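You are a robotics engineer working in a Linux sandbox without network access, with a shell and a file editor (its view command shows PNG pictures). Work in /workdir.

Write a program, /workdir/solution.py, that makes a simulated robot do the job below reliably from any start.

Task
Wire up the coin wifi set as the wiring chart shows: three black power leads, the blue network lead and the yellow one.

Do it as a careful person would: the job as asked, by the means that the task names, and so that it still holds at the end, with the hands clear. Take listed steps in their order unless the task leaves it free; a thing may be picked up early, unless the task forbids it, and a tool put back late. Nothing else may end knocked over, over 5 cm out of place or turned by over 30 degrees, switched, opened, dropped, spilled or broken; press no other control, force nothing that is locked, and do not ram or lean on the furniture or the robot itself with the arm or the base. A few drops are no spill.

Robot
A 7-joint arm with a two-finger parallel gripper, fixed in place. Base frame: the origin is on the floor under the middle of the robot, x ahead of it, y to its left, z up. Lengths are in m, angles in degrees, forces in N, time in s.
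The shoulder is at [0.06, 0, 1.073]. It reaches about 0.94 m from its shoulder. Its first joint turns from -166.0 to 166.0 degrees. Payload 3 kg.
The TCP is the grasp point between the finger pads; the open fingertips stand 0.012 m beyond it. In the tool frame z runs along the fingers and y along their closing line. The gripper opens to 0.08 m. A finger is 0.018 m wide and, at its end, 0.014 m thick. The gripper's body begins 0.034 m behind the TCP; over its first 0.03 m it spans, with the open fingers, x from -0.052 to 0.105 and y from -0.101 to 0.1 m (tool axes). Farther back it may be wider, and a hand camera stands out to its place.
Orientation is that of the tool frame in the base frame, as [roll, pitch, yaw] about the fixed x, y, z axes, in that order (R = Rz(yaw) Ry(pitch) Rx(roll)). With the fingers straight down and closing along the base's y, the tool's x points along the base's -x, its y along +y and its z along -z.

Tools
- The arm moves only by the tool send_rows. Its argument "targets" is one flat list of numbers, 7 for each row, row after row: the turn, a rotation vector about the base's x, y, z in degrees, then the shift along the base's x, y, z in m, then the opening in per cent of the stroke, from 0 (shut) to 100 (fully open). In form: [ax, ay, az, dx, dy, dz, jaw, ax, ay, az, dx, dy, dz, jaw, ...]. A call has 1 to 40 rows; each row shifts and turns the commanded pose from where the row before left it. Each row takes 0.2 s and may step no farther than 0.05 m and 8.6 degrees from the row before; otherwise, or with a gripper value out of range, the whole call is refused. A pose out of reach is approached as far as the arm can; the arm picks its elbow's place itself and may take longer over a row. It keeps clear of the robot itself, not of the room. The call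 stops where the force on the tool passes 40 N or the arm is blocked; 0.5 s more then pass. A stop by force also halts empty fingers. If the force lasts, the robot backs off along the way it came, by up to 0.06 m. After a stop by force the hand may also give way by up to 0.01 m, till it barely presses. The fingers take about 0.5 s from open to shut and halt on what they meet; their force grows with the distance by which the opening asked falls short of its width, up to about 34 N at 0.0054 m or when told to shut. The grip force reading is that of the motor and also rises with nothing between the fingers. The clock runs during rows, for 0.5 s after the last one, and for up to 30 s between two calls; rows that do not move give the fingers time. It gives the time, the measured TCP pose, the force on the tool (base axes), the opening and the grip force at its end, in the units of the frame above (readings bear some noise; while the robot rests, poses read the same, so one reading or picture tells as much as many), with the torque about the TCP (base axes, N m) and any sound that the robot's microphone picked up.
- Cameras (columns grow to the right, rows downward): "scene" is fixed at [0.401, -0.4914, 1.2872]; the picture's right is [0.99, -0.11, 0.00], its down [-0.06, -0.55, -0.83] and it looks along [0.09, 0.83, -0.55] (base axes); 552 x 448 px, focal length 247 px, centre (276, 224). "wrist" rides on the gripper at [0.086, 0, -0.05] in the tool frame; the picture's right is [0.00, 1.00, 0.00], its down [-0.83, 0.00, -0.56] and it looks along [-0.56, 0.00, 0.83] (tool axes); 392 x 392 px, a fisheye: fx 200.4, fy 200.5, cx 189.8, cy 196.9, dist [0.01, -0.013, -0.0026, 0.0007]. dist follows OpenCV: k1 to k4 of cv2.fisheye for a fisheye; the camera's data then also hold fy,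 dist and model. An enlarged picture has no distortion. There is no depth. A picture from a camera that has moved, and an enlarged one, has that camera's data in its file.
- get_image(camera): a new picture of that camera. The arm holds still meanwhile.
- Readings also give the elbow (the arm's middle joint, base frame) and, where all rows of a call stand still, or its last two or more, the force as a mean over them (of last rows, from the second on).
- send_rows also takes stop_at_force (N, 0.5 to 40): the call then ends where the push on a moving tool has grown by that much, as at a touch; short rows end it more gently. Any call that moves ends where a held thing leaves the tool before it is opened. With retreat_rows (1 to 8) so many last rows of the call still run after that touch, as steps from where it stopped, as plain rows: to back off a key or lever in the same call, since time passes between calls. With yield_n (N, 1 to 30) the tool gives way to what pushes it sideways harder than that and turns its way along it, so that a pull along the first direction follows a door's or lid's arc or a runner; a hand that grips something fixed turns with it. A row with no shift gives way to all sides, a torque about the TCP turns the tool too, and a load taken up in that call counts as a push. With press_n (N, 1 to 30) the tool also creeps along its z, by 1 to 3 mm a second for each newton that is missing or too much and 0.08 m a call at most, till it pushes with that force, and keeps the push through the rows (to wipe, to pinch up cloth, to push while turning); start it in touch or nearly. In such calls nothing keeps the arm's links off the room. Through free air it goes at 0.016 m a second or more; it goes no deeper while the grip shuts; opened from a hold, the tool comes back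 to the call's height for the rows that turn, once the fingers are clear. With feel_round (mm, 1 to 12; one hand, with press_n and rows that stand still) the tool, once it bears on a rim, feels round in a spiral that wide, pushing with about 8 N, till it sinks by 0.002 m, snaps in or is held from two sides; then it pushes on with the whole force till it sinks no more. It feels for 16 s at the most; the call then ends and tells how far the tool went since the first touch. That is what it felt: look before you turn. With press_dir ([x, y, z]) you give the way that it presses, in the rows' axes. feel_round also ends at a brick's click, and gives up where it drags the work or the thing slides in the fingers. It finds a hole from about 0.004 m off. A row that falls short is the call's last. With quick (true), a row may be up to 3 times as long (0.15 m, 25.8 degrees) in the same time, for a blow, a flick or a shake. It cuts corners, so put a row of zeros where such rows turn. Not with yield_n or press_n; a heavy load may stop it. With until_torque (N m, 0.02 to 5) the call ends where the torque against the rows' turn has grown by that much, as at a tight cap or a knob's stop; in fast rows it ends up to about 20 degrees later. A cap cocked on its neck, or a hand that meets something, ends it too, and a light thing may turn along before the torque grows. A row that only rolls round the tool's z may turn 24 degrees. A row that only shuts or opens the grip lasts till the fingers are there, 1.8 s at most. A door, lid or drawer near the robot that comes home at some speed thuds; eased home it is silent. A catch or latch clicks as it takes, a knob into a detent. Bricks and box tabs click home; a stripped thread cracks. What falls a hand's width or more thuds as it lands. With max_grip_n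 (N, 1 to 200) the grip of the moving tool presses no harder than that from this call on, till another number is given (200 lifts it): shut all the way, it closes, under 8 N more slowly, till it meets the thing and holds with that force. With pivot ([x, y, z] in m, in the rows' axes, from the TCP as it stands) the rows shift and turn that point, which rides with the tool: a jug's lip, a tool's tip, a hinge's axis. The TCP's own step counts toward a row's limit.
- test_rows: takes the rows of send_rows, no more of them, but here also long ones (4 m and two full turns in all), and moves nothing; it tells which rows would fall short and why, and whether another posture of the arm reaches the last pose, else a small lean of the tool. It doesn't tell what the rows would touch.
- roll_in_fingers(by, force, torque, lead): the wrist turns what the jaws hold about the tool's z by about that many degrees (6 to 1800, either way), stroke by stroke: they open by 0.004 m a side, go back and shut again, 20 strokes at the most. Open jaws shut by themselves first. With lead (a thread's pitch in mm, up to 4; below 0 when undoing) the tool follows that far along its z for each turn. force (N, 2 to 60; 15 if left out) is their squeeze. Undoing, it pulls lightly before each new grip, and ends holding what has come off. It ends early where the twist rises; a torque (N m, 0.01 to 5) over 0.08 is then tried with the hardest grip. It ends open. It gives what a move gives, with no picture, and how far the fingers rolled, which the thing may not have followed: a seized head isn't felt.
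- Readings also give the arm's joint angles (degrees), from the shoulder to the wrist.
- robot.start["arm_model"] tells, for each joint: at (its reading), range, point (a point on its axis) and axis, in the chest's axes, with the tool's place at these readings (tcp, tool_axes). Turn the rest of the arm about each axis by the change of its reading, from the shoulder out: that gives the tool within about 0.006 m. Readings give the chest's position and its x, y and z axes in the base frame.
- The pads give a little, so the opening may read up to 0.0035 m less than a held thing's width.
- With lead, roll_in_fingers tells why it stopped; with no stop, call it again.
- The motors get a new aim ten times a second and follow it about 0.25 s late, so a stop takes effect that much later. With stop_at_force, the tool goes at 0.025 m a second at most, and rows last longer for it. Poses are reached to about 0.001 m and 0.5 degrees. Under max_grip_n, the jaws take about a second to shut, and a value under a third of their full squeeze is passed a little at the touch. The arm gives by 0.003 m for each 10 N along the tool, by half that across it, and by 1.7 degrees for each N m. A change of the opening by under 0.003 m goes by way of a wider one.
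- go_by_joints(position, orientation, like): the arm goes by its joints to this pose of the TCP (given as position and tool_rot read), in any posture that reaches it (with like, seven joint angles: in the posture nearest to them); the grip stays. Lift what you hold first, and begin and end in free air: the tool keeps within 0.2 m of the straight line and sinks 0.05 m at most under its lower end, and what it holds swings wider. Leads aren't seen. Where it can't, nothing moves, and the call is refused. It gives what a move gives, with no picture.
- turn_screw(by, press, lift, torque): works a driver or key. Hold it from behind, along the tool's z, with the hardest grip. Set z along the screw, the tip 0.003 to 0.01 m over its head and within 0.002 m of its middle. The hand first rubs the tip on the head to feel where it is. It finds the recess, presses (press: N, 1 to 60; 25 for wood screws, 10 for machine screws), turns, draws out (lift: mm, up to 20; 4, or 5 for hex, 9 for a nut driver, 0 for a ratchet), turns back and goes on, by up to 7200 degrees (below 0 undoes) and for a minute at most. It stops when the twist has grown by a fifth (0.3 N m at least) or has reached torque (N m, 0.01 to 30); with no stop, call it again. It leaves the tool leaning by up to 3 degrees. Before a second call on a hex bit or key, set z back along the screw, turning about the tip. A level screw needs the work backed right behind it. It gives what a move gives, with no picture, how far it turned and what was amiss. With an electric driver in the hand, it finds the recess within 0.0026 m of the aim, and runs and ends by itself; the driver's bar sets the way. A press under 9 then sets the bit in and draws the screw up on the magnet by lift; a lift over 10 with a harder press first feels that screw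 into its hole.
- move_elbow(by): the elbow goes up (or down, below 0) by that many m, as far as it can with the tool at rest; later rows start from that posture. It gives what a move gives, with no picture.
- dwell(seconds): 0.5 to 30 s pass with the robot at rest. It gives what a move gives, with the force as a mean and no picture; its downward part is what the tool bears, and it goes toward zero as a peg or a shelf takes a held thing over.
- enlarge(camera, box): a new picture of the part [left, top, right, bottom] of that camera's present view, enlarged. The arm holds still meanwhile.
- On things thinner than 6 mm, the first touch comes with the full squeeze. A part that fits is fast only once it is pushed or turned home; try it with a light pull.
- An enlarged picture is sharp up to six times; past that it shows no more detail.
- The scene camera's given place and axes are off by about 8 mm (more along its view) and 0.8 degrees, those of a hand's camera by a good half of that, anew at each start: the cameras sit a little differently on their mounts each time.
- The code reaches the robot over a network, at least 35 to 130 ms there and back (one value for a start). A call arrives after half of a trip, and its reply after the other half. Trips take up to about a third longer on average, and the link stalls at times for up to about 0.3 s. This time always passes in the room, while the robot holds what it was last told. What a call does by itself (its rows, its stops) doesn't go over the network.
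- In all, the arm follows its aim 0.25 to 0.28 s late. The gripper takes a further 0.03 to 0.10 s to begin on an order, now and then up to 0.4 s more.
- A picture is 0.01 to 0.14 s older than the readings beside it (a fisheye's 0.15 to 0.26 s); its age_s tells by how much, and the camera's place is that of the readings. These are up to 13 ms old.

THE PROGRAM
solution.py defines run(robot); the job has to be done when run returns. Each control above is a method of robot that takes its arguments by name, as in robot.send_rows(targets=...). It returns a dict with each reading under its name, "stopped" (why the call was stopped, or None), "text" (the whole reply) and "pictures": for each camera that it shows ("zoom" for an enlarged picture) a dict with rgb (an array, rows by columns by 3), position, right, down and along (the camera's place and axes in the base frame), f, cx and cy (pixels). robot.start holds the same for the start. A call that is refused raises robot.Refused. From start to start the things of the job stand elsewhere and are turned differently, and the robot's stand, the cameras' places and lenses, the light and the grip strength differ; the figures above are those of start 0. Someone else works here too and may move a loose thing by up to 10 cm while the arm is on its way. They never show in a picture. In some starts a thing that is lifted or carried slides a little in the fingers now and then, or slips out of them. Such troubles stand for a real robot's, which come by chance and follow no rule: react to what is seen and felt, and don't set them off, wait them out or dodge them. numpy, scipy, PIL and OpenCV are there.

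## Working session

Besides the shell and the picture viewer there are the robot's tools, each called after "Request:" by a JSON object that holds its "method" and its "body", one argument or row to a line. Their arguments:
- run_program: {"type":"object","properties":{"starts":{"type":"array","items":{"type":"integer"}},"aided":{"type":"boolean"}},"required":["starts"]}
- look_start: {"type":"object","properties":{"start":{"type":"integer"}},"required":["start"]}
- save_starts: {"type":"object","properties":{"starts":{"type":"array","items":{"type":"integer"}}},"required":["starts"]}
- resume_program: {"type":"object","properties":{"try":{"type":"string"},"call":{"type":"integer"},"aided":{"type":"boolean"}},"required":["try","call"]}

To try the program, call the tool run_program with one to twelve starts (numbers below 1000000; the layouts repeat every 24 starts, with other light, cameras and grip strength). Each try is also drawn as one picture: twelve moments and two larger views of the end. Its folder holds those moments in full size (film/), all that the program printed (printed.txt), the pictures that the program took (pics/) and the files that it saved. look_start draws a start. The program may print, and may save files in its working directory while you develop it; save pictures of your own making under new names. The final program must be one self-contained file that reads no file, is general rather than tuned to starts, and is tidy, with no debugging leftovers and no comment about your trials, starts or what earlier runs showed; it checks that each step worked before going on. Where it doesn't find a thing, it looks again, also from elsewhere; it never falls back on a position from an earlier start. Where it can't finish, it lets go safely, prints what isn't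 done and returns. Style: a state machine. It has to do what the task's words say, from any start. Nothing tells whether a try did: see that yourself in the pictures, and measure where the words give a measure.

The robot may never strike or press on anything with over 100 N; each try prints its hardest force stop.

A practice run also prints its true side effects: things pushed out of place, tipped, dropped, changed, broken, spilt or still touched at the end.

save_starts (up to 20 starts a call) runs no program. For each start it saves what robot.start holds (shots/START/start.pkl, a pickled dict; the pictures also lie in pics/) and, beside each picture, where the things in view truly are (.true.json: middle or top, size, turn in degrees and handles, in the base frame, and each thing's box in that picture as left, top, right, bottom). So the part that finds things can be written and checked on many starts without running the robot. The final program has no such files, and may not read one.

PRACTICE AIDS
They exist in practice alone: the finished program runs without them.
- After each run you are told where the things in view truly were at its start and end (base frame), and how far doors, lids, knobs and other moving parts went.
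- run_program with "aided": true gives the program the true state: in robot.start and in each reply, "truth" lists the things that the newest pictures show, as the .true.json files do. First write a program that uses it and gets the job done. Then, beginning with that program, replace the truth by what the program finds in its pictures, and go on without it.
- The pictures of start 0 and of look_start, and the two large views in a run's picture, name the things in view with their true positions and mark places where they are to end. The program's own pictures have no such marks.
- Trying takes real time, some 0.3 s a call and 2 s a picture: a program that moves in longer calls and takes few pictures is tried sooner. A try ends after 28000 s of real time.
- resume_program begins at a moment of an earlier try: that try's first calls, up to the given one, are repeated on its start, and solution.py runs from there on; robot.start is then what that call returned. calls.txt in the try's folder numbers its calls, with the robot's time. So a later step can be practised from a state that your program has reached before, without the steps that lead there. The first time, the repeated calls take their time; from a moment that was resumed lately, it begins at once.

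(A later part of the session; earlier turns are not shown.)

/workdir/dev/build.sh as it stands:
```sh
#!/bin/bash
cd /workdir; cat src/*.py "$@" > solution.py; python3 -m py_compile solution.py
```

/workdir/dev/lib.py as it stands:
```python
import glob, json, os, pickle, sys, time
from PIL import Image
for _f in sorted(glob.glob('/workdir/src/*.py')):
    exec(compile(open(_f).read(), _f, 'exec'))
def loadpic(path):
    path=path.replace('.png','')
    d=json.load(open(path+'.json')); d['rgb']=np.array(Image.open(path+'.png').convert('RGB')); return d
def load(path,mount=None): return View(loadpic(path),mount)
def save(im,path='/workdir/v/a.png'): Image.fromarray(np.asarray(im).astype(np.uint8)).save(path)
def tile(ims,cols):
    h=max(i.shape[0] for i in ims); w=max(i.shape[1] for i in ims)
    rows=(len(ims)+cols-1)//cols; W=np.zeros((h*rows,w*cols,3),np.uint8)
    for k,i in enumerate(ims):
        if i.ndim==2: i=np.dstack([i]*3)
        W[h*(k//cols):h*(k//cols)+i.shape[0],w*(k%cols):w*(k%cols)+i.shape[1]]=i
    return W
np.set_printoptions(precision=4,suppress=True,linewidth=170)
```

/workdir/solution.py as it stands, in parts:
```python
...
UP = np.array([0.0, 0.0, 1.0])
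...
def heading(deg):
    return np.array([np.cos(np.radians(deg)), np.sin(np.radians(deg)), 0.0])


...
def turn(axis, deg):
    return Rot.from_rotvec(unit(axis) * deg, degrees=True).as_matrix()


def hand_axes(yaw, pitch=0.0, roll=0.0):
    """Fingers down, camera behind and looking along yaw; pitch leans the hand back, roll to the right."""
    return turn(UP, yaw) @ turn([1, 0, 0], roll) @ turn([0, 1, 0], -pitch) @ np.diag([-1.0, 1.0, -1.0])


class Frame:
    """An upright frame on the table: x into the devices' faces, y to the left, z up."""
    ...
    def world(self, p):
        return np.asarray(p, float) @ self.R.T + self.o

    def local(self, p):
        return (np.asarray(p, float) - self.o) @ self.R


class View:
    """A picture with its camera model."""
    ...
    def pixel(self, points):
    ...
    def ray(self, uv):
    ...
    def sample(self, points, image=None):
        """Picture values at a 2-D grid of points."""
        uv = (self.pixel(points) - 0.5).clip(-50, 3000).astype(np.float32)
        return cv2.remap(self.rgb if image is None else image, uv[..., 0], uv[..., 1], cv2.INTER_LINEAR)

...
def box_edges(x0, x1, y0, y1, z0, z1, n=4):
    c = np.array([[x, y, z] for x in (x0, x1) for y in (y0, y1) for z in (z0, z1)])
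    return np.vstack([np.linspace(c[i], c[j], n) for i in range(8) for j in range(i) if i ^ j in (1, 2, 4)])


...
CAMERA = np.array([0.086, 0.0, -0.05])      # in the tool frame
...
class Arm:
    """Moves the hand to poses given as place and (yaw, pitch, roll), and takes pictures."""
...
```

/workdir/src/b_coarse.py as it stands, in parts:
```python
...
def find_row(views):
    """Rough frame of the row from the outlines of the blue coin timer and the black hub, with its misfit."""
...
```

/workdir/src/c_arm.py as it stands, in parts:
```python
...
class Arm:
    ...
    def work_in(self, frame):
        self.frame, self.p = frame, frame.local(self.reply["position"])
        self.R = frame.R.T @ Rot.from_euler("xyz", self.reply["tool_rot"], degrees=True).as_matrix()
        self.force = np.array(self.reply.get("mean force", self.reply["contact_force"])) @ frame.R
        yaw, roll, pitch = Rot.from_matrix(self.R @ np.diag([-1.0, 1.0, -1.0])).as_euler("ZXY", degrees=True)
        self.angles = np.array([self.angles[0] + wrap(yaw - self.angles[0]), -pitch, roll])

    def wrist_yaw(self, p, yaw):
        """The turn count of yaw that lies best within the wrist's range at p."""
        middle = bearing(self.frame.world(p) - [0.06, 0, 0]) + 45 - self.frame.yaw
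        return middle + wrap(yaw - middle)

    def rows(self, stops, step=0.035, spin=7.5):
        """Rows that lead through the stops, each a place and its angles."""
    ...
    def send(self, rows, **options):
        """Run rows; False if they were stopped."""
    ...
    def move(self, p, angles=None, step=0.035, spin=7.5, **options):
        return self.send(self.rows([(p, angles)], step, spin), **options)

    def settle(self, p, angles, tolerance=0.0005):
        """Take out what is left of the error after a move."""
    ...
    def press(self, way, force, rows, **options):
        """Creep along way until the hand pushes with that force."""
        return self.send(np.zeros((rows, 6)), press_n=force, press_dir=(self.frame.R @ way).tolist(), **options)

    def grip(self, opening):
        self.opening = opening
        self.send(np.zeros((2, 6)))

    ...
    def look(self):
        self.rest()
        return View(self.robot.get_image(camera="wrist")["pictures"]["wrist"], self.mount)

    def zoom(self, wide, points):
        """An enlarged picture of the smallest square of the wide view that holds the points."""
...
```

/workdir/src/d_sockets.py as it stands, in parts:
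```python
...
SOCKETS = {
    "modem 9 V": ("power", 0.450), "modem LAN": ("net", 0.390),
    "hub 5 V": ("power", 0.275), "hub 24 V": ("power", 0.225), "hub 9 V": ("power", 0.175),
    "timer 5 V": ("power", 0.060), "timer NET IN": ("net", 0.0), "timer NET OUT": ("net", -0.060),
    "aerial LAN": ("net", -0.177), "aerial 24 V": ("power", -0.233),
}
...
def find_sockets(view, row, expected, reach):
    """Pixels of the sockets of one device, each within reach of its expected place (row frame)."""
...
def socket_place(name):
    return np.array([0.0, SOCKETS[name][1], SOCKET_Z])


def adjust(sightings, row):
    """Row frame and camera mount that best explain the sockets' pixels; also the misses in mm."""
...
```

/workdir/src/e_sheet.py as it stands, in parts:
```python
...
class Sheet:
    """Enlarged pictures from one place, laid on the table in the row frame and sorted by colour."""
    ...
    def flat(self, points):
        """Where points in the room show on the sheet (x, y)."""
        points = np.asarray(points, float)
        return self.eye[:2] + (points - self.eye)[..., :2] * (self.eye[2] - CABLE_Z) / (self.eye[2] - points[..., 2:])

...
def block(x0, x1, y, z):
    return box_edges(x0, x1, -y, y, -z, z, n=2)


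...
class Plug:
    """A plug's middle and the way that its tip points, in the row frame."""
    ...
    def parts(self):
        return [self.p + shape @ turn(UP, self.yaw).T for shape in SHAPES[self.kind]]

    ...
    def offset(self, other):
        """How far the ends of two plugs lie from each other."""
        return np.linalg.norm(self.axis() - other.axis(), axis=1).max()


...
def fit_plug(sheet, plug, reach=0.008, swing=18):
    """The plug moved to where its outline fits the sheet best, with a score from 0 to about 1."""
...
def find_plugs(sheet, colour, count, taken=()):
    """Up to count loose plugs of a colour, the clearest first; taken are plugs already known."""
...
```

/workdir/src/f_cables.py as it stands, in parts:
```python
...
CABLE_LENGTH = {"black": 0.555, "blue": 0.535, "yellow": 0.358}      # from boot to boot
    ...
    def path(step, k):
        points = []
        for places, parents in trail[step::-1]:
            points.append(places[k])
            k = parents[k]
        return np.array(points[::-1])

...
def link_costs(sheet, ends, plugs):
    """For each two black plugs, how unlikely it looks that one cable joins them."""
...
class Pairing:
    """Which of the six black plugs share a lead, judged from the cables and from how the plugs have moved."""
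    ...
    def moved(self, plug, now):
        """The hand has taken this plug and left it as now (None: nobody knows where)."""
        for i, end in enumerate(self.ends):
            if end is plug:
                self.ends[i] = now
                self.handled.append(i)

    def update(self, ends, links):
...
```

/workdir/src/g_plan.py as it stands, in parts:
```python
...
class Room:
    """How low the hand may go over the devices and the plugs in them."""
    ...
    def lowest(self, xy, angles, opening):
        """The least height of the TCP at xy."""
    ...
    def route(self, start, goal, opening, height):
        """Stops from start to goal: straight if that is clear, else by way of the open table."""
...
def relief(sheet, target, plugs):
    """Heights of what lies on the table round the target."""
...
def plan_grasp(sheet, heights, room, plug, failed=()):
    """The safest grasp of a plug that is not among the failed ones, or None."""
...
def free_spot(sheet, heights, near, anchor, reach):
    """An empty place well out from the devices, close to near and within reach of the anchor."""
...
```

```bash
cd /workdir && cat > src/h_job.py <<'E'


# ---------------------------------------------------------------- the job

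# The wiring chart; the lead with the least slack comes first.
CHART = [("black", "hub 24 V", "aerial 24 V"), ("black", "hub 9 V", "modem 9 V"), ("black", "hub 5 V", "timer 5 V"),
         ("blue", "modem LAN", "timer NET IN"), ("yellow", "timer NET OUT", "aerial LAN")]
COUNT = {"black": 6, "blue": 2, "yellow": 2}
TRIES = 14                  # for each lead
HOME = -0.0135              # a plug's middle when it is fully in
CARRY_Z = 0.06
AHEAD = np.array([1.0, 0.0, 0.0])
LEVEL = np.zeros(3)

# Camera place, hand angles and devices for the pictures that fix the row and the camera's mount.
SURVEY = [((-0.20, 0.33, 0.17), (0, 15, 0), ("modem", "hub")), ((-0.15, 0.28, 0.19), (40, -15, 0), ("modem",)),
          ((-0.15, 0.28, 0.17), (-45, 0, 10), ("hub",)), ((-0.17, 0.10, 0.12), (0, 20, -15), ("hub", "timer")),
          ((-0.17, -0.06, 0.22), (30, -15, 0), ("timer",)), ((-0.17, -0.10, 0.15), (-25, 10, 15), ("timer", "aerial"))]


def seated(colour, socket):
    return Plug(colour, socket_place(socket) + HOME * AHEAD, 0, 1.0)


class Job:
    """A state machine: each state is a method that returns the next one, or None at the end."""

    def __init__(self, robot):
        self.arm, self.pairing = Arm(robot), Pairing()
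        self.plugged, self.loose, self.failures = {}, [], []
        self.tries = {wire: 0 for wire in CHART}
        self.sheet = self.plug = self.socket = self.grasp = self.held = None

    # ------------------------------------------------ helpers

    def room(self, *more):
        return Room([*self.plugged.values(), *more])

    def travel(self, p, angles, height=0.085, step=0.035):
        arm = self.arm
        angles = np.r_[arm.wrist_yaw(p, angles[0]), angles[1:]]
        stops = self.room().route((arm.p, arm.angles), (p, angles), arm.opening, height)
        return arm.send(arm.rows(stops, step)) and np.linalg.norm(arm.p - p) < 0.01

    def point_camera(self, place, angles):
        self.travel(np.array(place) - hand_axes(*angles) @ CAMERA, angles)
        return self.arm.look()

    def plan(self, plug, room=None):
        failed = [key for old, key in self.failures if old.offset(plug) < 0.01]
        heights = relief(self.sheet, plug, [*self.loose, *self.plugged.values()])
        return plan_grasp(self.sheet, heights, room or self.room(), plug, failed)

    def mate(self, plug):
        if plug.colour == "black":
            return self.pairing.mate(plug)
        return next((p for p in (*self.loose, *self.plugged.values()) if p.colour == plug.colour and p is not plug), None)

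    def holding(self):
        return self.arm.gap > 0.007

    def let_go(self):
        """Open the fingers just clear of a plug and lift them off it."""
        arm = self.arm
        arm.grip(2 * HALF_WIDTH[self.plug.kind] + 0.008)
        arm.move(np.r_[arm.p[:2], max(arm.p[2], 0.05)], step=0.008)

    def grasp_failed(self):
        self.failures.append((self.plug, self.grasp.key))
        self.let_go()
        return self.scan

    # ------------------------------------------------ finding things

    def find_devices(self):
        arm = self.arm
        views = [View(picture) for picture in arm.reply["pictures"].values()]
        arm.move(np.r_[arm.p[:2], 1.1])
        for way in (45, 0, -45, 90, -90, None):
            row, misfit = find_row(views)
            if misfit < 0.7:
                arm.move(row.world([-0.2, 0.1, 0.35]), (row.yaw, 0, 0))
                row, misfit = find_row([arm.look()])
                if misfit < 0.45:
                    arm.work_in(row)
                    return self.survey
            if way is not None:
                arm.move(0.4 * heading(way) + 1.15 * UP, (way, 15, 0))
                views = [arm.look()]
        print("The coin wifi set was not found.")
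        return self.finish

    def survey(self):
        arm, sightings = self.arm, []
        for nearer in (0.0, 0.02, -0.02):
            for place, angles, devices in SURVEY:
                wide = self.point_camera(place + nearer * UP, angles)
                for device in devices:
                    expected = {name: socket_place(name) for name in SOCKETS if name.startswith(device)}
                    view = arm.zoom(wide, np.vstack([p + block(0, 0, 0.025, 0.02) for p in expected.values()]))
                    sightings += [(view, *found) for found in find_sockets(view, arm.frame, expected, 0.025).items()]
            if len(sightings) >= 10:
                row, arm.mount, miss = adjust(sightings, arm.frame)
                arm.work_in(row)
                if len({name.split()[0] for (_, name, _), m in zip(sightings, miss) if m < 0.6}) >= 3 and np.median(miss) < 0.5:
                    return self.scan
        print("The sockets were not found.")
        return self.finish

    def scan(self):
        arm = self.arm
        wide = self.point_camera((-0.15, 0.12, 0.45), (0, -28, 0))
        tiles = [arm.zoom(wide, [x, y, 0] + block(-0.11, 0.11, 0.116, 0))
                 for y in 0.13 + 0.216 * np.arange(-2, 3) for x in (-0.225, -0.08)]
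        self.sheet = Sheet(tiles, arm.frame, (TABLE_EDGE - 0.01, -0.42), (0.005, 0.68), 0.0006)
        self.loose = []
        for colour, count in COUNT.items():
            taken = [plug for plug in self.plugged.values() if plug.colour == colour]
            if len(taken) < count:
                self.loose += find_plugs(self.sheet, colour, count - len(taken), taken)
        plugs = [*self.plugged.values(), *self.loose]
        if any(plug.colour == "black" for plug in self.loose):
            ends = [plug for plug in plugs if plug.colour == "black"]
            self.pairing.update(ends, link_costs(self.sheet, ends, plugs))
        return self.choose

    # ------------------------------------------------ deciding

    def choose(self):
        for wire in CHART:
            colour, *sockets = wire
            empty = [socket for socket in sockets if socket not in self.plugged]
            if not empty or self.tries[wire] >= TRIES:
                continue
            self.tries[wire] += 1
            if len(empty) == 1:
                plugs = [self.mate(self.plugged[s]) for s in sockets if s in self.plugged]
            else:
                plugs = [p for p in self.loose if p.colour == colour and self.mate(p) not in self.plugged.values()]
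            grasps = {plug: self.plan(plug) for plug in plugs if plug in self.loose}
            options = [(self.effort(plug, socket, sockets, grasps), plug, socket)
                       for plug, grasp in grasps.items() if grasp for socket in empty]
            if not options:
                self.tries[wire] += 5
                return self.scan
            _, self.plug, self.socket = min(options, key=lambda option: option[0])
            self.grasp = grasps[self.plug]
            return self.make_way
        return self.finish

    def effort(self, plug, socket, sockets, grasps):
        """Lower for a short carry that leaves the lead's other plug lying where it is easy to take."""
        cost, mate = 0.3 * grasps[plug].cost + 4 * abs(plug.p[1] - SOCKETS[socket][1]), self.mate(plug)
        if mate in grasps:
            other = next(s for s in sockets if s != socket)
            drag = np.linalg.norm(mate.p - socket_place(socket)) - CABLE_LENGTH[plug.colour] + 0.15
            cost += 0.6 * grasps[mate].cost if grasps[mate] else 6
            cost += 4 * abs(mate.p[1] - SOCKETS[other][1]) + 15 * max(drag, 0)
        return cost

    def make_way(self):
        """First lay aside any plug that the next one would shut in."""
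        future = seated(self.plug.colour, self.socket)
        for plug in self.loose:
            if plug is not self.plug and np.linalg.norm(plug.p - future.p) < 0.08 and not self.plan(plug, self.room(future)):
                grasp = self.plan(plug)
                if grasp and grasp.cost < 10:
                    self.plug, self.socket, self.grasp = plug, None, grasp
                    break
        return self.approach

    # ------------------------------------------------ handling a plug

    def approach(self):
        """Look at the plug again from close by."""
        arm, old, room = self.arm, self.plug, self.room()
        angles, arm.opening = np.array([self.grasp.angles[0], 0, 0]), self.grasp.opening
        for ahead in (0.07, 0.035, 0.0):
            p = np.r_[(old.p + ahead * heading(angles[0]))[:2], 0.085]
            if room.lowest(p, angles, arm.opening) < 0.07:
                break
        if not self.travel(p, angles):
            return self.grasp_failed()
        view = arm.zoom(arm.look(), old.p + block(-0.068, 0.068, 0.06, 0) @ turn(UP, old.yaw).T)
        sheet = Sheet([view], arm.frame, old.p[:2] - 0.08, old.p[:2] + 0.08, 0.0004)
        plug = fit_plug(sheet, old, swing=12)
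        if plug.score < 0.3 or plug.offset(old) > 0.008:
            self.failures.append((old, self.grasp.key))
            return self.scan
        others = [Plug(p.colour, p.p + plug.p - old.p, p.yaw) for p in self.loose if p is not old]
        failed = [key for p, key in self.failures if p.offset(old) < 0.01]
        grasp = plan_grasp(sheet, relief(sheet, plug, [plug, *others, *self.plugged.values()]), room, plug, failed)
        if grasp is None:
            self.failures.append((old, self.grasp.key))
            return self.scan
        old.p, old.yaw, self.grasp = plug.p, plug.yaw, grasp
        return self.take

    def take(self):
        arm, grasp, plug = self.arm, self.grasp, self.plug
        arm.opening, above = grasp.opening, grasp.land + 0.014 * UP
        if not self.travel(above + 0.012 * UP, grasp.angles, height=0.07):
            return self.grasp_failed()
        angles = np.r_[arm.wrist_yaw(above + 0.012 * UP, grasp.angles[0]), grasp.angles[1:]]
        arm.settle(above, angles)
        arm.move(grasp.land, angles, step=0.0012, stop_at_force=3)
        if arm.p[2] > grasp.land[2] + 0.002:
            return self.grasp_failed()
        if not arm.stopped and np.linalg.norm(grasp.land - arm.p) > 0.0006:
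            arm.move(grasp.land, angles, stop_at_force=3)
        if np.linalg.norm(grasp.shut - grasp.land) > 0.001:
            arm.move(np.r_[grasp.shut[:2], max(arm.p[2], grasp.shut[2])], step=0.003, stop_at_force=4)
        arm.grip(0)
        self.pairing.moved(plug, plug)
        if abs(arm.gap + 0.001 - 2 * HALF_WIDTH[plug.kind]) > 0.0022:
            return self.grasp_failed()
        self.held = np.array([(plug.p - arm.p) @ heading(plug.yaw), 0, (plug.p[2] - arm.p[2]) / -arm.R[2, 2]])
        arm.move(np.r_[arm.p[:2], 0.035], step=0.006)
        if not self.holding():
            return self.grasp_failed()
        return self.carry if self.socket and not grasp.backwards and abs(self.held[0]) < 0.008 else self.lay_down

    def carry(self):
        arm, home = self.arm, seated(self.plug.colour, self.socket).p - self.held
        if self.travel(np.r_[-0.075, home[1], CARRY_Z], LEVEL, height=CARRY_Z, step=0.02):
            if arm.move(home - 0.02 * AHEAD, LEVEL, step=0.008) and arm.settle(home - 0.02 * AHEAD, LEVEL):
                return self.insert
        return self.lay_down

    def insert(self):
        arm, home = self.arm, seated(self.plug.colour, self.socket).p - self.held
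        arm.heard = ""
        arm.move(arm.p + 0.027 * AHEAD, step=0.0015, stop_at_force=16)
        for spiral in (4, 7):
            if "snap" not in arm.heard and self.holding():
                arm.press(AHEAD, 18, 10, feel_round=spiral)
        if self.holding() and arm.p[0] > home[0] - 0.008:
            x = arm.p[0]
            arm.press(-AHEAD, 3, 5)
            if arm.p[0] > x - 0.005:
                arm.move(arm.p + 0.008 * AHEAD, step=0.001, stop_at_force=14)
                return self.release
        arm.move(np.r_[home[0] - 0.03, arm.p[1:]], step=0.005)
        return self.lay_down

    def release(self):
        self.plugged[self.socket] = seated(self.plug.colour, self.socket)
        self.pairing.moved(self.plug, self.plugged[self.socket])
        self.let_go()
        return self.scan

    def lay_down(self):
        """Put the plug on a free spot from where it can be taken afresh."""
        arm, plug = self.arm, self.plug
        if self.holding():
            mate = self.mate(plug)
            anchor = mate.p if mate in self.plugged.values() else None
            heights = relief(self.sheet, plug, [*self.loose, *self.plugged.values()])
            spot = free_spot(self.sheet, heights, arm.p, anchor, CABLE_LENGTH[plug.colour] - 0.08)
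            self.travel(np.r_[spot, 0.035], (arm.angles[0], 0, 0), height=CARRY_Z, step=0.02)
        if self.holding():
            arm.move(np.r_[arm.p[:2], PLUG_Z + 0.001 - self.held[2]], step=0.002, stop_at_force=3)
            self.pairing.moved(plug, Plug(plug.colour, np.r_[arm.p[:2], PLUG_Z], arm.angles[0] + 180 * self.grasp.backwards))
        else:
            self.pairing.moved(plug, None)
        self.let_go()
        return self.scan

    def finish(self):
        for colour, *sockets in CHART:
            if not all(socket in self.plugged for socket in sockets):
                print(f"Not done: the {colour} lead from {sockets[0]} to {sockets[1]}.")


def run(robot):
    state = Job(robot).find_devices
    while state:
        state = state()
E
cat > dev/p_run.py <<'E'


import pickle, time, traceback
LOG = open('log.txt', 'w')
np.set_printoptions(precision=1, suppress=True, linewidth=170)
def log(*a): print(*a, file=LOG, flush=True)
def mm(p): return np.round(np.asarray(p) * 1000, 1)
def pl(p): return p and f"{p.colour[:3]}({p.p[0]*1000:.0f},{p.p[1]*1000:.0f},{p.yaw:.0f}|{p.score:.2f})"
class Spy:
    def __init__(self, robot):
        self.r, self.n, self.pics, self.start, self.Refused, self.truth, self.job = robot, 0, 0, robot.start, robot.Refused, robot.start.get('truth'), None
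    def __getattr__(self, name):
        def call(**k):
            out = getattr(self.r, name)(**k); self.n += 1
            if name in ('get_image', 'enlarge'):
                self.pics += 1
                if name == 'get_image': self.truth = out.get('truth')
            elif self.job and (out.get('stopped') or out.get('heard') or len(k) > 1):
                f = self.job.arm.frame
                log('      ', self.n, name[:4], {a: b for a, b in k.items() if a not in ('targets', 'press_dir')}, mm(f.local(out['position'])), 'F', np.array(out['contact_force']) @ f.R, out['finger_gap'], str(out.get('stopped') or '')[:90], out.get('heard', ''))
            return out
        return call
def run(robot):
    spy = Spy(robot); job = spy.job = Job(spy); arm = job.arm; state = job.find_devices; rec = []; t0 = time.time()
    if 'resume' in globals(): state = resume(job) or state
    while state:
        name = state.__name__
        try: state = state()
        except Exception: log(traceback.format_exc()); print('CRASH', name); break
        f = arm.frame; T = [t for t in spy.truth or [] if 'plug' in t['name']]
        note = ''
        if name == 'survey': note = f'{f.o.tolist()} {f.yaw} {arm.mount.tolist()}'
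        if name == 'scan':
            note = ' '.join(map(pl, job.loose)) + f' | in {list(job.plugged)} margin {np.sort(job.pairing.cost)[1]:.1f}'
            if T:
                def near(p): return min(range(len(T)), key=lambda i: np.linalg.norm(f.local(T[i]['centre']) - p.p))
                bad = [pl(p) for p in job.loose if np.linalg.norm(f.local(T[near(p)]['centre']) - p.p) > .008]
                if bad: note += f' FALSE {bad}'
                if len(T) == 10 and any(p.colour == 'black' for p in job.loose):
                    if any(e and job.pairing.mate(e) and near(e) ^ 1 != near(job.pairing.mate(e)) for e in job.pairing.ends): note += ' MISPAIRED'
                odd = [(mm(f.local(t['centre'])).tolist(), t['tilt']) for t in T if not -.002 < f.local(t['centre'])[2] < .009 and f.local(t['centre'])[0] < -.016]
                if odd: note += f' RAISED {odd}'
            if len(job.loose) + len(job.plugged) < 10: note += ' MISSING'
            rec.append(dict(pics=spy.pics, call=spy.n, truth=spy.truth, o=f.o, yaw=f.yaw, mount=arm.mount, plugged={s: p.colour for s, p in job.plugged.items()}))
            pickle.dump(rec, open('rec.pkl', 'wb'))
        if name in ('make_way', 'approach') and job.grasp:
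            g = job.grasp; note = f'{pl(job.plug)} -> {job.socket} cost {g.cost:.1f} {g.key} roll {g.angles[2]} open {g.opening} z {g.shut[2]*1000:.1f} slide {np.linalg.norm(g.land-g.shut)*1000:.0f}'
        if name == 'take': note = f'gap {arm.gap} held {None if job.held is None else mm(job.held)}'
        if name == 'carry' and state == job.insert and T:
            w = arm.look(); arm.zoom(w, arm.p + box_edges(-.032, .032, -.01, .01, 0.006, .012) @ arm.R.T)
            T = [t for t in spy.truth if 'plug' in t['name']]
            t = min(T, key=lambda t: np.linalg.norm(f.local(t['centre']) - arm.p)); note = f"true held {mm(f.local(t['centre']) - arm.p)} tilt {t['tilt']} pic {spy.pics} j {arm.reply['joint angles']}"
        if name != 'choose' or state != job.make_way: log(spy.n, f"{arm.reply['clock']:.0f}s/{time.time()-t0:.0f}", name, '>', state and state.__name__, note)
    print('plugged', len(job.plugged), 'tries', list(job.tries.values()))
E
python3 - <<'E'
s=open('/workdir/src/f_cables.py').read()
s=s.replace("for i, end in enumerate(self.ends):","for i, end in enumerate(self.ends or ()):")
open('/workdir/src/f_cables.py','w').write(s)
E
dev/build.sh dev/p_run.py
```

```text
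(no output)
```

Request:
{"method": "run_program", "body": {
  "starts": [27],
  "aided": true
}}

```text
start 27: the program ran to its end; ended at 1152 s after 1154 calls; force stops 0; side effects: none; picture: runs/010_start27/film.png
truly, at the start (base frame, m): power lead middle [0.117, 0.664, 0.742]; power plug middle [0.205, 0.538, 0.746], turned -153.0 degrees; power plug middle [0.241, 0.556, 0.746], turned -153.0 degrees; power lead middle [0.332, 0.312, 0.742]; power plug middle [0.237, 0.444, 0.746], turned 29.0 degrees; power plug middle [0.272, 0.463, 0.746], turned 29.0 degrees; power lead middle [0.007, 0.494, 0.742]; power plug middle [0.113, 0.371, 0.746], turned -132.0 degrees; power plug middle [0.14, 0.401, 0.746], turned -132.0 degrees; blue network lead middle [-0.012, 0.63, 0.742]; blue network plug middle [0.102, 0.52, 0.746], turned -127.0 degrees; blue network plug middle [0.126, 0.552, 0.746], turned -127.0 degrees; yellow network lead middle [0.459, 0.331, 0.743]; yellow network plug middle [0.353, 0.373, 0.746], turned 58.0 degrees; yellow network plug middle [0.374, 0.407, 0.746], turned 58.0 degrees
truly, at the end (base frame, m): power lead middle [0.102, 0.654, 0.743]; power plug middle [0.205, 0.538, 0.746], turned -153.0 degrees; power plug middle [0.178, 0.512, 0.746], turned -163.0 degrees; power lead middle [0.33, 0.312, 0.742]; power plug middle [0.237, 0.443, 0.746], turned 29.0 degrees; power plug middle [0.272, 0.463, 0.746], turned 28.0 degrees; power lead middle [0.007, 0.494, 0.742]; power plug middle [0.113, 0.371, 0.746], turned -132.0 degrees; power plug middle [0.14, 0.401, 0.746], turned -132.0 degrees; blue network lead middle [0.023, 0.598, 0.745]; blue network plug middle [0.105, 0.516, 0.746],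 turned -107.0 degrees; blue network plug middle [0.15, 0.474, 0.748], turned -129.0 degrees; yellow network lead middle [0.417, 0.292, 0.756]; yellow network plug middle [0.523, 0.322, 0.766], turned -45.0 degrees; yellow network plug middle [0.44, 0.405, 0.766], turned -45.0 degrees
Not done: the black lead from hub 24 V to aerial 24 V.
Not done: the black lead from hub 9 V to modem 9 V.
Not done: the black lead from hub 5 V to timer 5 V.
Not done: the blue lead from modem LAN to timer NET IN.
plugged 2 tries [14, 14, 14, 14, 5]
```

```bash
cd /workdir; head -32 runs/010_start27/log.txt | cut -c1-260; echo ...; tail -42 runs/010_start27/log.txt | cut -c1-230
```

```text
4 6s/6 find_devices > survey 
31 29s/30 survey > scan [0.4072855679795168, 0.4559374910780822, 0.7404698309546524] 45.02386352282969 [0.008891147963501824, 0.0009945468947255547, 0.007040894714533439, -0.007492605390878684, -0.007009790043949782, -0.0005009366440718393]
44 34s/50 scan > choose bla(-84,199,-108|0.67) bla(-89,99,74|0.67) bla(-46,187,-108|0.66) bla(-127,110,74|0.65) bla(-225,149,-88|0.59) bla(-266,146,-88|0.57) blu(-130,267,-82|0.89) blu(-170,262,-82|0.86) yel(-56,-16,103|0.87) yel(-95,-25,103|0.85) | in [] marg
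44 34s/51 make_way > approach bla(-225,149,-88|0.59) -> hub 24 V cost 0.1 (0, 0, False) roll 0.0 open 0.02 z 13.2 slide 0
48 51s/60 approach > scan bla(-225,149,-88|0.59) -> hub 24 V cost 0.1 (0, 0, False) roll 0.0 open 0.02 z 13.2 slide 0
61 56s/76 scan > choose bla(-90,99,73|0.68) bla(-46,187,-108|0.68) bla(-128,110,74|0.65) bla(-83,199,-109|0.64) bla(-226,149,-88|0.61) bla(-266,147,-88|0.56) blu(-130,267,-81|0.88) blu(-170,262,-82|0.85) yel(-56,-16,103|0.87) yel(-95,-26,103|0.84) | in [] marg
61 56s/76 make_way > approach bla(-226,149,-88|0.61) -> hub 24 V cost 1.5 (0, 0, True) roll 4.0 open 0.02 z 14.8 slide 0
65 69s/82 approach > scan bla(-226,149,-88|0.61) -> hub 24 V cost 1.5 (0, 0, True) roll 4.0 open 0.02 z 14.8 slide 0
78 73s/98 scan > choose bla(-89,99,74|0.68) bla(-46,187,-108|0.67) bla(-83,199,-108|0.67) bla(-127,110,74|0.65) bla(-225,149,-88|0.61) bla(-266,147,-87|0.58) blu(-170,262,-82|0.88) blu(-130,267,-81|0.87) yel(-56,-16,103|0.87) yel(-95,-26,103|0.85) | in [] marg
78 73s/99 make_way > approach bla(-89,99,74|0.68) -> aerial 24 V cost 2.1 (0, 0, True) roll -4.0 open 0.02 z 16.4 slide 0
82 84s/105 approach > scan bla(-89,99,74|0.68) -> aerial 24 V cost 2.1 (0, 0, True) roll -4.0 open 0.02 z 16.4 slide 0
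95 89s/121 scan > choose bla(-90,99,74|0.69) bla(-46,186,-108|0.67) bla(-84,199,-108|0.66) bla(-128,110,74|0.66) bla(-226,149,-88|0.60) bla(-266,146,-88|0.55) blu(-130,267,-81|0.87) blu(-170,262,-82|0.86) yel(-56,-16,103|0.87) yel(-95,-26,103|0.85) | in [] mar
95 89s/121 make_way > approach bla(-226,149,-88|0.60) -> hub 24 V cost 2.9 (0, 1, False) roll 0.0 open 0.02 z 13.2 slide 20
99 100s/129 approach > scan bla(-226,149,-88|0.60) -> hub 24 V cost 2.9 (0, 1, False) roll 0.0 open 0.02 z 13.2 slide 20
112 105s/144 scan > choose bla(-89,99,74|0.67) bla(-46,187,-108|0.67) bla(-83,199,-108|0.66) bla(-127,110,74|0.64) bla(-226,149,-88|0.60) bla(-266,146,-88|0.58) blu(-130,267,-82|0.88) blu(-170,262,-82|0.87) yel(-56,-16,103|0.87) yel(-95,-26,103|0.85) | in [] m
112 105s/144 make_way > approach bla(-226,149,-88|0.60) -> hub 24 V cost 2.9 (0, -1, False) roll 0.0 open 0.02 z 13.2 slide 20
116 116s/150 approach > scan bla(-226,149,-88|0.60) -> hub 24 V cost 2.9 (0, -1, False) roll 0.0 open 0.02 z 13.2 slide 20
129 120s/166 scan > choose bla(-84,199,-108|0.67) bla(-46,187,-108|0.67) bla(-90,99,74|0.66) bla(-128,110,74|0.65) bla(-226,149,-88|0.63) bla(-266,146,-88|0.59) blu(-170,262,-82|0.87) blu(-130,268,-82|0.87) yel(-56,-16,103|0.87) yel(-95,-26,103|0.85) | in [] m
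129 120s/167 make_way > approach bla(-226,149,-88|0.63) -> hub 24 V cost 4.3 (0, 1, True) roll 4.0 open 0.02 z 14.8 slide 20
133 132s/173 approach > scan bla(-226,149,-88|0.63) -> hub 24 V cost 4.3 (0, 1, True) roll 4.0 open 0.02 z 14.8 slide 20
146 137s/189 scan > choose bla(-89,99,74|0.67) bla(-83,199,-108|0.67) bla(-46,187,-108|0.66) bla(-127,110,74|0.66) bla(-226,149,-88|0.60) bla(-266,147,-88|0.57) blu(-130,267,-82|0.88) blu(-170,262,-82|0.87) yel(-56,-16,103|0.87) yel(-95,-25,103|0.84) | in [] m
146 137s/190 make_way > approach bla(-226,149,-88|0.60) -> hub 24 V cost 4.3 (0, -1, True) roll 4.0 open 0.02 z 14.8 slide 20
150 149s/202 approach > scan bla(-226,149,-88|0.60) -> hub 24 V cost 4.3 (0, -1, True) roll 4.0 open 0.02 z 14.8 slide 20
163 154s/224 scan > choose bla(-89,99,74|0.67) bla(-83,199,-108|0.67) bla(-46,187,-108|0.66) bla(-127,110,74|0.65) bla(-226,149,-88|0.60) bla(-266,146,-88|0.58) blu(-130,267,-82|0.88) blu(-170,262,-82|0.87) yel(-56,-16,103|0.87) yel(-95,-26,103|0.84) | in [] m
163 154s/224 make_way > approach bla(-89,99,74|0.67) -> aerial 24 V cost 4.9 (0, 1, True) roll -4.0 open 0.02 z 16.4 slide 20
167 167s/237 approach > scan bla(-89,99,74|0.67) -> aerial 24 V cost 4.9 (0, 1, True) roll -4.0 open 0.02 z 16.4 slide 20
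180 171s/303 scan > choose bla(-89,99,74|0.68) bla(-45,187,-108|0.67) bla(-83,199,-109|0.65) bla(-127,110,74|0.65) bla(-226,149,-88|0.60) bla(-266,146,-88|0.56) blu(-130,267,-82|0.87) blu(-170,262,-82|0.87) yel(-56,-16,103|0.87) yel(-95,-26,103|0.86) | in [] m
180 171s/304 make_way > approach bla(-89,99,74|0.68) -> aerial 24 V cost 4.9 (0, -1, True) roll -4.0 open 0.02 z 16.4 slide 20
184 183s/309 approach > scan bla(-89,99,74|0.68) -> aerial 24 V cost 4.9 (0, -1, True) roll -4.0 open 0.02 z 16.4 slide 20
197 187s/325 scan > choose bla(-89,99,74|0.68) bla(-127,110,74|0.65) bla(-46,187,-108|0.65) bla(-83,199,-109|0.64) bla(-225,149,-88|0.62) bla(-266,147,-88|0.56) blu(-130,267,-81|0.88) blu(-170,262,-82|0.86) yel(-56,-16,103|0.88) yel(-95,-25,103|0.85) | in [] m
197 187s/325 make_way > approach bla(-225,149,-88|0.62) -> hub 24 V cost 5.1 (0, 0, False) roll 0.0 open 0.02 z 13.2 slide 0
201 200s/332 approach > scan bla(-225,149,-88|0.62) -> hub 24 V cost 5.1 (0, 0, False) roll 0.0 open 0.02 z 13.2 slide 0
...
987 972s/1137 make_way > approach blu(-172,257,-61|0.80) -> modem LAN cost 4.2 (0, -1, False) roll 0.0 open 0.023 z 16.6 slide 20
991 982s/1140 approach > scan blu(-172,257,-61|0.80) -> modem LAN cost 4.2 (0, -1, False) roll 0.0 open 0.023 z 16.6 slide 20
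1004 986s/1151 scan > choose bla(-121,200,-118|0.68) bla(-89,99,74|0.67) bla(-128,110,74|0.65) bla(-84,199,-108|0.63) bla(-266,146,-88|0.58) bla(-226,149,-88|0.58) blu(-168,195,-83|0.98) blu(-171,257,-61|0.80) yel(-56,-16,103|0.88
1004 986s/1151 make_way > approach blu(-171,257,-61|0.80) -> modem LAN cost 4.8 (0, 1, True) roll -4.0 open 0.023 z 15.9 slide 20
1008 996s/1154 approach > scan blu(-171,257,-61|0.80) -> modem LAN cost 4.8 (0, 1, True) roll -4.0 open 0.023 z 15.9 slide 20
1021 1000s/1165 scan > choose bla(-84,199,-108|0.67) bla(-121,200,-118|0.66) bla(-90,99,73|0.66) bla(-128,110,74|0.65) bla(-226,149,-88|0.60) bla(-266,147,-88|0.56) blu(-168,195,-83|0.99) blu(-172,257,-61|0.80) yel(-56,-16,103|0.8
1021 1000s/1165 make_way > approach yel(-56,-16,103|0.87) -> timer NET OUT cost 3.0 (0, 0, True) roll -8.0 open 0.023 z 16.6 slide 0
1025 1012s/1169 approach > take yel(-57,-13,103|0.87) -> timer NET OUT cost 2.8 (0, 0, True) roll -4.0 open 0.023 z 18.0 slide 0
       1030 send {'stop_at_force': 3} [-57.5 -15.8  17.6] F [ 0.2 -0.9 -0.2] 0.0229  
1032 1021s/1173 take > carry gap 0.014 held [  2.5   0.  -11.7]
1041 1031s/1182 carry > insert true held [  4.9   0.1 -12.2] tilt 90 pic 759 j [75.3, 32.4, -25.0, 127.9, 31.5, 25.2, -20.6]
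       1042 send {'stop_at_force': 16} [-20.6 -59.8  37. ] F [ 0.7 -0.3  2.5] 0.014 stopped in row 13: the force on the tool changed by as much as was asked; the commanded po 
       1043 send {'press_n': 18, 'feel_round': 4} [-16.8 -58.9  38.6] F [-0.1 -1.3 -0.2] 0.014 stopped in row 10: it sank and bears again, or is held from two sides; the commanded pose  snap
       1044 send {'press_n': 3} [-16.8 -58.9  38.6] F [ 3.7 -0.  -1.1] 0.014  
       1045 send {'stop_at_force': 14} [-16.7 -59.   38.7] F [-1.1 -0.2  0.3] 0.014 stopped in row 7: the force on the tool changed by as much as was asked; the commanded pos 
1045 1046s/1195 insert > release 
1047 1048s/1195 release > scan 
1060 1052s/1208 scan > choose bla(-89,99,74|0.68) bla(-121,199,-118|0.66) bla(-84,199,-108|0.66) bla(-128,110,74|0.65) bla(-226,149,-88|0.63) bla(-266,146,-88|0.59) blu(-168,195,-83|0.99) blu(-172,257,-62|0.80) yel(-98,-21,61|0.91
1060 1052s/1208 make_way > approach yel(-98,-21,61|0.91) -> aerial LAN cost 2.2 (0, 0, True) roll -4.0 open 0.019 z 14.8 slide 0
1064 1064s/1212 approach > scan yel(-98,-21,61|0.91) -> aerial LAN cost 2.2 (0, 0, True) roll -4.0 open 0.019 z 14.8 slide 0
1077 1068s/1223 scan > choose bla(-84,199,-108|0.67) bla(-89,99,74|0.67) bla(-121,200,-118|0.67) bla(-127,110,74|0.65) bla(-226,149,-88|0.65) bla(-266,146,-88|0.60) blu(-168,195,-84|0.98) blu(-171,257,-61|0.81) yel(-98,-21,61|0.91
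1077 1068s/1223 make_way > approach yel(-98,-21,61|0.91) -> aerial LAN cost 5.3 (0, 1, True) roll -4.0 open 0.019 z 15.5 slide 20
1081 1078s/1227 approach > take yel(-99,-19,61|0.91) -> aerial LAN cost 5.0 (0, -1, True) roll -4.0 open 0.019 z 14.8 slide 20
       1087 send {'stop_at_force': 3} [-109.8  -37.8   17.2] F [-0.3 -0.1 -0.6] 0.0187 stopped in row 12: the force on the tool changed by as much as was asked; the commanded po 
1089 1089s/1232 take > scan gap 0.0231 held [  2.5   0.  -11.7]
1102 1093s/1244 scan > choose bla(-121,200,-118|0.67) bla(-89,99,73|0.67) bla(-84,199,-108|0.67) bla(-128,110,74|0.65) bla(-266,146,-88|0.63) bla(-226,149,-88|0.61) blu(-168,195,-83|0.97) blu(-171,257,-61|0.81) yel(-98,-22,60|0.90
1102 1093s/1244 make_way > approach yel(-98,-22,60|0.90) -> aerial LAN cost 4.6 (0, 1, True) roll -4.0 open 0.023 z 15.5 slide 20
1106 1104s/1248 approach > scan yel(-98,-22,60|0.90) -> aerial LAN cost 4.6 (0, 1, True) roll -4.0 open 0.023 z 15.5 slide 20
1119 1107s/1262 scan > choose bla(-121,200,-118|0.68) bla(-89,99,73|0.68) bla(-84,199,-108|0.68) bla(-127,110,74|0.65) bla(-226,149,-88|0.63) bla(-265,146,-88|0.55) blu(-168,195,-84|0.98) blu(-171,257,-61|0.81) yel(-98,-21,61|0.91
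1119 1107s/1262 make_way > approach yel(-98,-21,61|0.91) -> aerial LAN cost 6.8 (0, 0, True) roll -4.0 open 0.023 z 15.5 slide 0
1123 1120s/1267 approach > take yel(-99,-19,61|0.91) -> aerial LAN cost 7.2 (0, 0, True) roll -4.0 open 0.019 z 14.8 slide 0
       1127 send {'stop_at_force': 3} [-100.1  -19.3   13.6] F [-0.3 -0.3  0. ] 0.0185 stopped in row 12: the force on the tool changed by as much as was asked; the commanded po 
1129 1130s/1272 take > carry gap 0.0143 held [ 1.1  0.  -7.5]
1136 1137s/1280 carry > insert true held [ 3.4  0.1 -7.3] tilt 90 pic 813 j [66.9, 35.6, -29.2, 124.9, 37.2, 28.0, -36.2]
       1137 send {'stop_at_force': 16} [ -15.4 -176.5   32.7] F [-0.8  0.6  0.2] 0.0142 stopped in row 17: the force on the tool changed by as much as was asked; the commanded po snap
       1138 send {'press_n': 3} [ -15.6 -176.5   32.7] F [ 3.3  0.7 -1.1] 0.0142  
       1139 send {'stop_at_force': 14} [ -15.4 -176.5   32.8] F [0.1 0.2 0.6] 0.0142 stopped in row 8: the force on the tool changed by as much as was asked; the commanded pos 
1139 1145s/1287 insert > release 
1141 1147s/1288 release > scan 
1154 1152s/1300 scan > choose bla(-90,99,73|0.66) bla(-128,110,74|0.65) bla(-121,200,-118|0.64) bla(-84,199,-108|0.64) bla(-226,149,-88|0.60) bla(-266,146,-88|0.58) blu(-168,195,-83|0.98) blu(-172,257,-62|0.80) | in ['timer NET OU
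1154 1152s/1300 choose > finish 
1154 1152s/1300 finish > None 
```

```bash
cd /workdir && cat >> dev/lib.py <<'E'
class Run:
    def __init__(s,name):
        s.dir=sorted(glob.glob(f'/workdir/runs/{name}*'))[-1]; s.rec=pickle.load(open(s.dir+'/rec.pkl','rb'))
        s.files=[f for f in sorted(glob.glob(s.dir+'/pics/*.png'),key=lambda f:int(os.path.basename(f).split('_')[0])) if not os.path.basename(f).startswith('000')]
        r=s.rec[0]; s.row=Frame(r['o'],r['yaw']); s.mount=r['mount']
    def view(s,k): return load(s.files[k-1],s.mount)
    def sheet(s,i):
        n=s.rec[i]['pics']; return Sheet([s.view(k) for k in range(n-9,n+1)],s.row,(-.31,-.42),(0.005,.68),.0006)
    def plugged(s,i): return {k:seated(c,k) for k,c in s.rec[i]['plugged'].items()}
    def loose(s,i,sh):
        L=[]
        for c,n in COUNT.items():
            t=[p for p in s.plugged(i).values() if p.colour==c]
            if len(t)<n: L+=find_plugs(sh,c,n-len(t),t)
        return L
    def photo(s,i,res=.001):
        n=s.rec[i]['pics']; V=[s.view(k) for k in range(n-9,n+1)]
        y,x=np.meshgrid(.62-np.arange(int(.97/res))*res,.02-np.arange(int(.35/res))*res)
        G=s.row.world(np.stack([x,y,0*x+.002],-1)); best=np.full(x.shape,-1e9); im=np.zeros(x.shape+(3,),np.uint8)
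        for v in V:
            uv=v.pixel(G); d=np.minimum(uv.min(-1),(392-uv).min(-1)); k=d>best; best[k]=d[k]; im[k]=v.sample(G)[k]
        return im
def pl(p): return p and f"{p.colour[:3]}({p.p[0]*1000:.0f},{p.p[1]*1000:.0f},{p.yaw:.0f}|{p.score:.2f})"
def show(sh):
    im=np.full(sh.shape+(3,),255.)
    for lay,c in ((sh.metal,(255,0,255)),(sh.ink['black'],(0,0,0)),(sh.ink['blue'],(0,80,255)),(sh.ink['yellow'],(230,180,0))):
        im=im*(1-lay[...,None])+lay[...,None]*c
    im[sh.seen==0]=(200,255,200)
    return np.ascontiguousarray(im.astype(np.uint8))
def draw(sh,P,im):
    for p in P:
        for part in p.parts():
            k=(sh.flat(part)-sh.lo)/sh.res
            cv2.polylines(im,[cv2.convexHull(np.round(k[:,::-1]*8).astype(np.int32))],True,(255,0,0),1,cv2.LINE_AA,3)
    return im
E
cat > dev/t14.py <<'E'
exec(open('/workdir/dev/lib.py').read())
R=Run('010_start27'); ims=[];im2=[]
for i,t in ((0,(-.225,.149)),(2,(-.089,.099)),(-3,(-.098,-.021))):
    sh=R.sheet(i); L=R.loose(i,sh); old=min(L,key=lambda p:np.linalg.norm(p.p[:2]-t))
    v=R.view(R.rec[i]['pics']+2); h=Sheet([v],R.row,old.p[:2]-.08,old.p[:2]+.08,.0004)
    t0=time.time(); p=fit_plug(h,old,swing=12); print(pl(old),pl(p),p.offset(old),v.f,time.time()-t0)
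    ims+=[v.rgb]; im2+=[draw(h,[p],show(h))]
save(tile(ims+im2,3))
E
python3 dev/t14.py
```

```text
bla(-225,149,-88|0.59) bla(-227,150,-88|0.08) 0.0013988008366464589 658.2 0.1642899513244629
bla(-89,99,74|0.68) bla(-91,100,73|0.12) 0.0019491729397243089 656.0 0.17655634880065918
yel(-98,-22,60|0.90) yel(-99,-19,61|0.29) 0.0030833267741141265 653.1 0.09727263450622559
```

View /workdir/v/a.png

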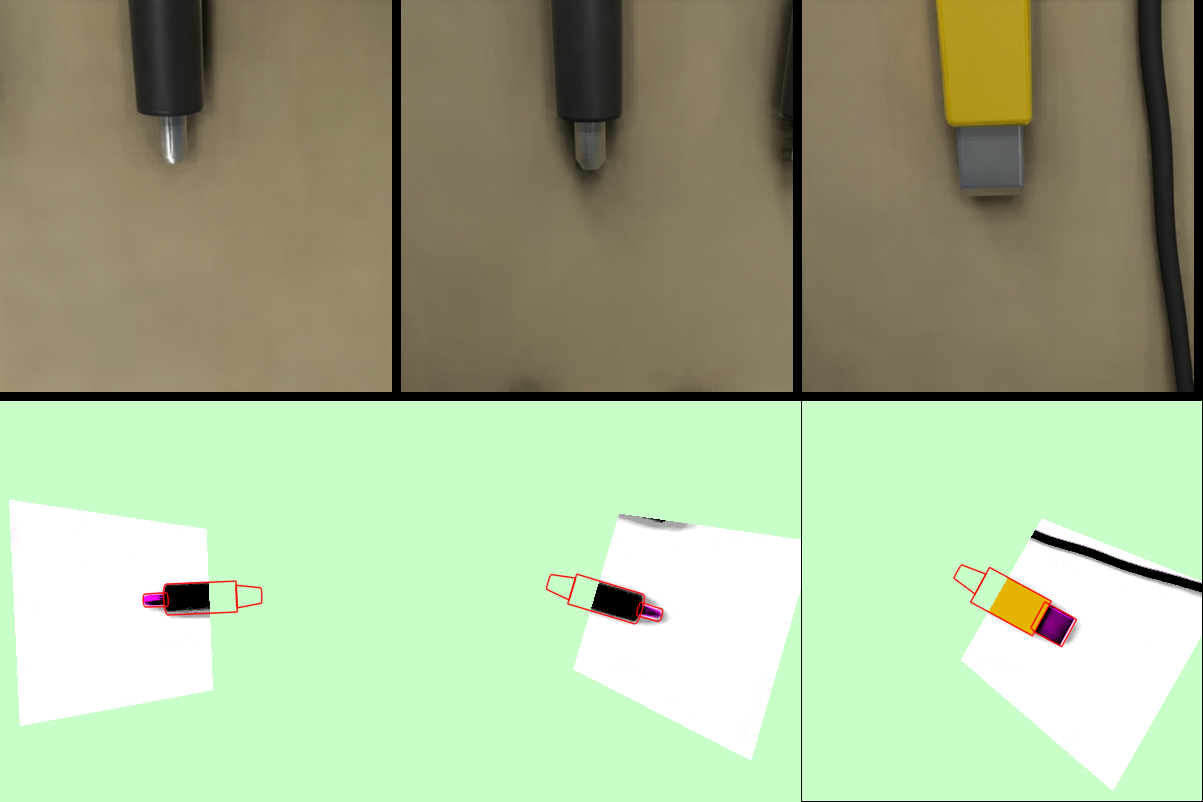

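```bash
cd /workdir && cat > dev/t14.py <<'E'
exec(open('/workdir/dev/lib.py').read())
R=Run('010_start27')
class Fake:
    def enlarge(s,camera,box): s.box=box; raise StopIteration
def box_of(wide,pts):
    a=Arm.__new__(Arm); a.frame=R.row; a.robot=Fake()
    try: a.zoom(wide,pts)
    except StopIteration: return a.robot.box
def rep(wide,pts,v):
    b=box_of(wide,pts); q=wide.ray(np.array([[b[0],b[1]],[b[2],b[1]],[b[0],b[3]],[b[2],b[3]]],float))@wide.R; q=q[:,:2]/q[:,2:]
    w=(R.row.world(pts)-wide.p)@wide.R; w=w[:,:2]/w[:,2:]
    print(b,'want',w.min(0),w.max(0),'corners',q.T.ravel().round(3),'got',np.array([-v.cx,-v.cy,392-v.cx,392-v.cy])/v.f)
n=R.rec[0]['pics']; wide=R.view(n-10)
for k,(y,x) in enumerate([(y,x) for y in 0.13 + 0.216 * np.arange(-2, 3) for x in (-0.225, -0.08)]):
    if k in (0,3,4): rep(wide,[x, y, 0] + block(-0.11, 0.11, 0.116, 0),R.view(n-9+k))
rep(R.view(n+1),np.array([-.225,.149,.006])+block(-0.068, 0.068, 0.06, 0) @ turn(UP, -88).T,R.view(n+2))
print(R.view(n+1).f,R.view(n+1).cx,R.view(n+1).cy)
for f in sorted(glob.glob('runs/00[3-8]*/pics/*zoom.json')):
    d=json.load(open(f)); e=np.array([-d['cx'],-d['cy'],392-d['cx'],392-d['cy']])/d['f']
    if e[1]<-.6 or d['f']<450: print(f,e)
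E
python3 dev/t14.py | head -20
```

```text
[14, 127, 68, 181] want [-1.2859 -0.5605] [-0.6971 -0.0396] corners [-1.291 -0.73  -1.209 -0.696 -0.513 -0.419 -0.109 -0.091] got [-1.2897 -0.5985 -0.6954 -0.0042]
[63, 159, 149, 245] want [-0.7473 -0.2113] [-0.2064  0.2728] corners [-0.742 -0.209 -0.749 -0.21  -0.222 -0.194  0.284  0.248] got [-0.7491 -0.2401 -0.2064  0.3026]
[143, 94, 241, 192] want [-0.2657 -0.5637] [ 0.2866 -0.0401] corners [-0.261  0.287 -0.238  0.261 -0.574 -0.577 -0.025 -0.025] got [-0.2633 -0.5763  0.2892 -0.0238]
[131, 91, 237, 198] want [-0.9545 -1.6684] [ 0.7715 -0.0195] corners [-0.334  0.265 -0.302  0.24  -0.602 -0.595  0.006  0.006] got [-0.3347 -0.5947  0.2609  0.0009]
200.4 189.8 196.9
runs/003_start8/pics/003_zoom.json [-0.528  -0.5781  0.6024  0.5522]
runs/003_start8/pics/007_zoom.json [-0.528  -0.5781  0.6024  0.5522]
runs/004_start0/pics/011_zoom.json [-0.4449 -0.126   0.4418  0.7607]
runs/004_start0/pics/024_zoom.json [-0.486  -0.1939  0.5026  0.7947]
runs/004_start0/pics/029_zoom.json [-0.4311 -0.1139  0.4477  0.7649]
runs/004_start0/pics/033_zoom.json [-0.4717  0.0245  0.4974  0.9936]
runs/004_start0/pics/038_zoom.json [-0.6089 -0.2997  0.6058  0.9151]
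runs/004_start0/pics/042_zoom.json [-0.4846 -0.2363  0.625   0.8732]
runs/004_start0/pics/047_zoom.json [-0.6604 -0.101   0.5688  1.1283]
runs/004_start22/pics/011_zoom.json [-0.4493 -0.1326  0.4274  0.7441]
runs/004_start22/pics/024_zoom.json [-0.5004 -0.1919  0.4908  0.7992]
runs/004_start22/pics/029_zoom.json [-0.4416 -0.122   0.4326  0.7522]
runs/004_start22/pics/034_zoom.json [-0.4702  0.0132  0.5035  0.9868]
runs/004_start22/pics/038_zoom.json [-0.6238 -0.3062  0.6062  0.9238]
runs/004_start22/pics/043_zoom.json [-0.5107 -0.2403  0.5935  0.8639]
```

```bash
cd /workdir && cat >> dev/t14.py <<'E'
print('----')
wide=R.view(n+1); print(R.row.local(wide.p), R.files[n])
pts=R.row.world(np.array([-.225,.149,.006])+block(-0.068, 0.068, 0.06, 0) @ turn(UP, -88).T)
def window(rays):
    q = rays.reshape(-1, 3) @ wide.R
    q = q[:, :2] / np.maximum(q[:, 2:], 0.2)
    return np.r_[(q.min(0) + q.max(0)) / 2, np.ptp(q, axis=0).max()]
corners=np.array([[-1, -1], [1, -1], [-1, 1], [1, 1]])
wanted, middle = window(pts - wide.p), wide.pixel(pts).reshape(-1, 2).mean(0)
r=least_squares(lambda q: window(wide.ray(q[:2] + q[2] * corners)) - wanted, np.r_[middle, 15]); print(wanted,middle,r.x,r.fun,r.message)
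E
python3 dev/t14.py | sed -n '/----/,$p'
```

```text
----
[-0.2168  0.1611  0.1286] /workdir/runs/010_start27/pics/054_wrist.png
[-0.0353 -0.298   0.6028] [181.0315  99.3044] [183.8714 144.4802  53.0769] [-0. -0.  0.] `gtol` termination condition is satisfied.
```

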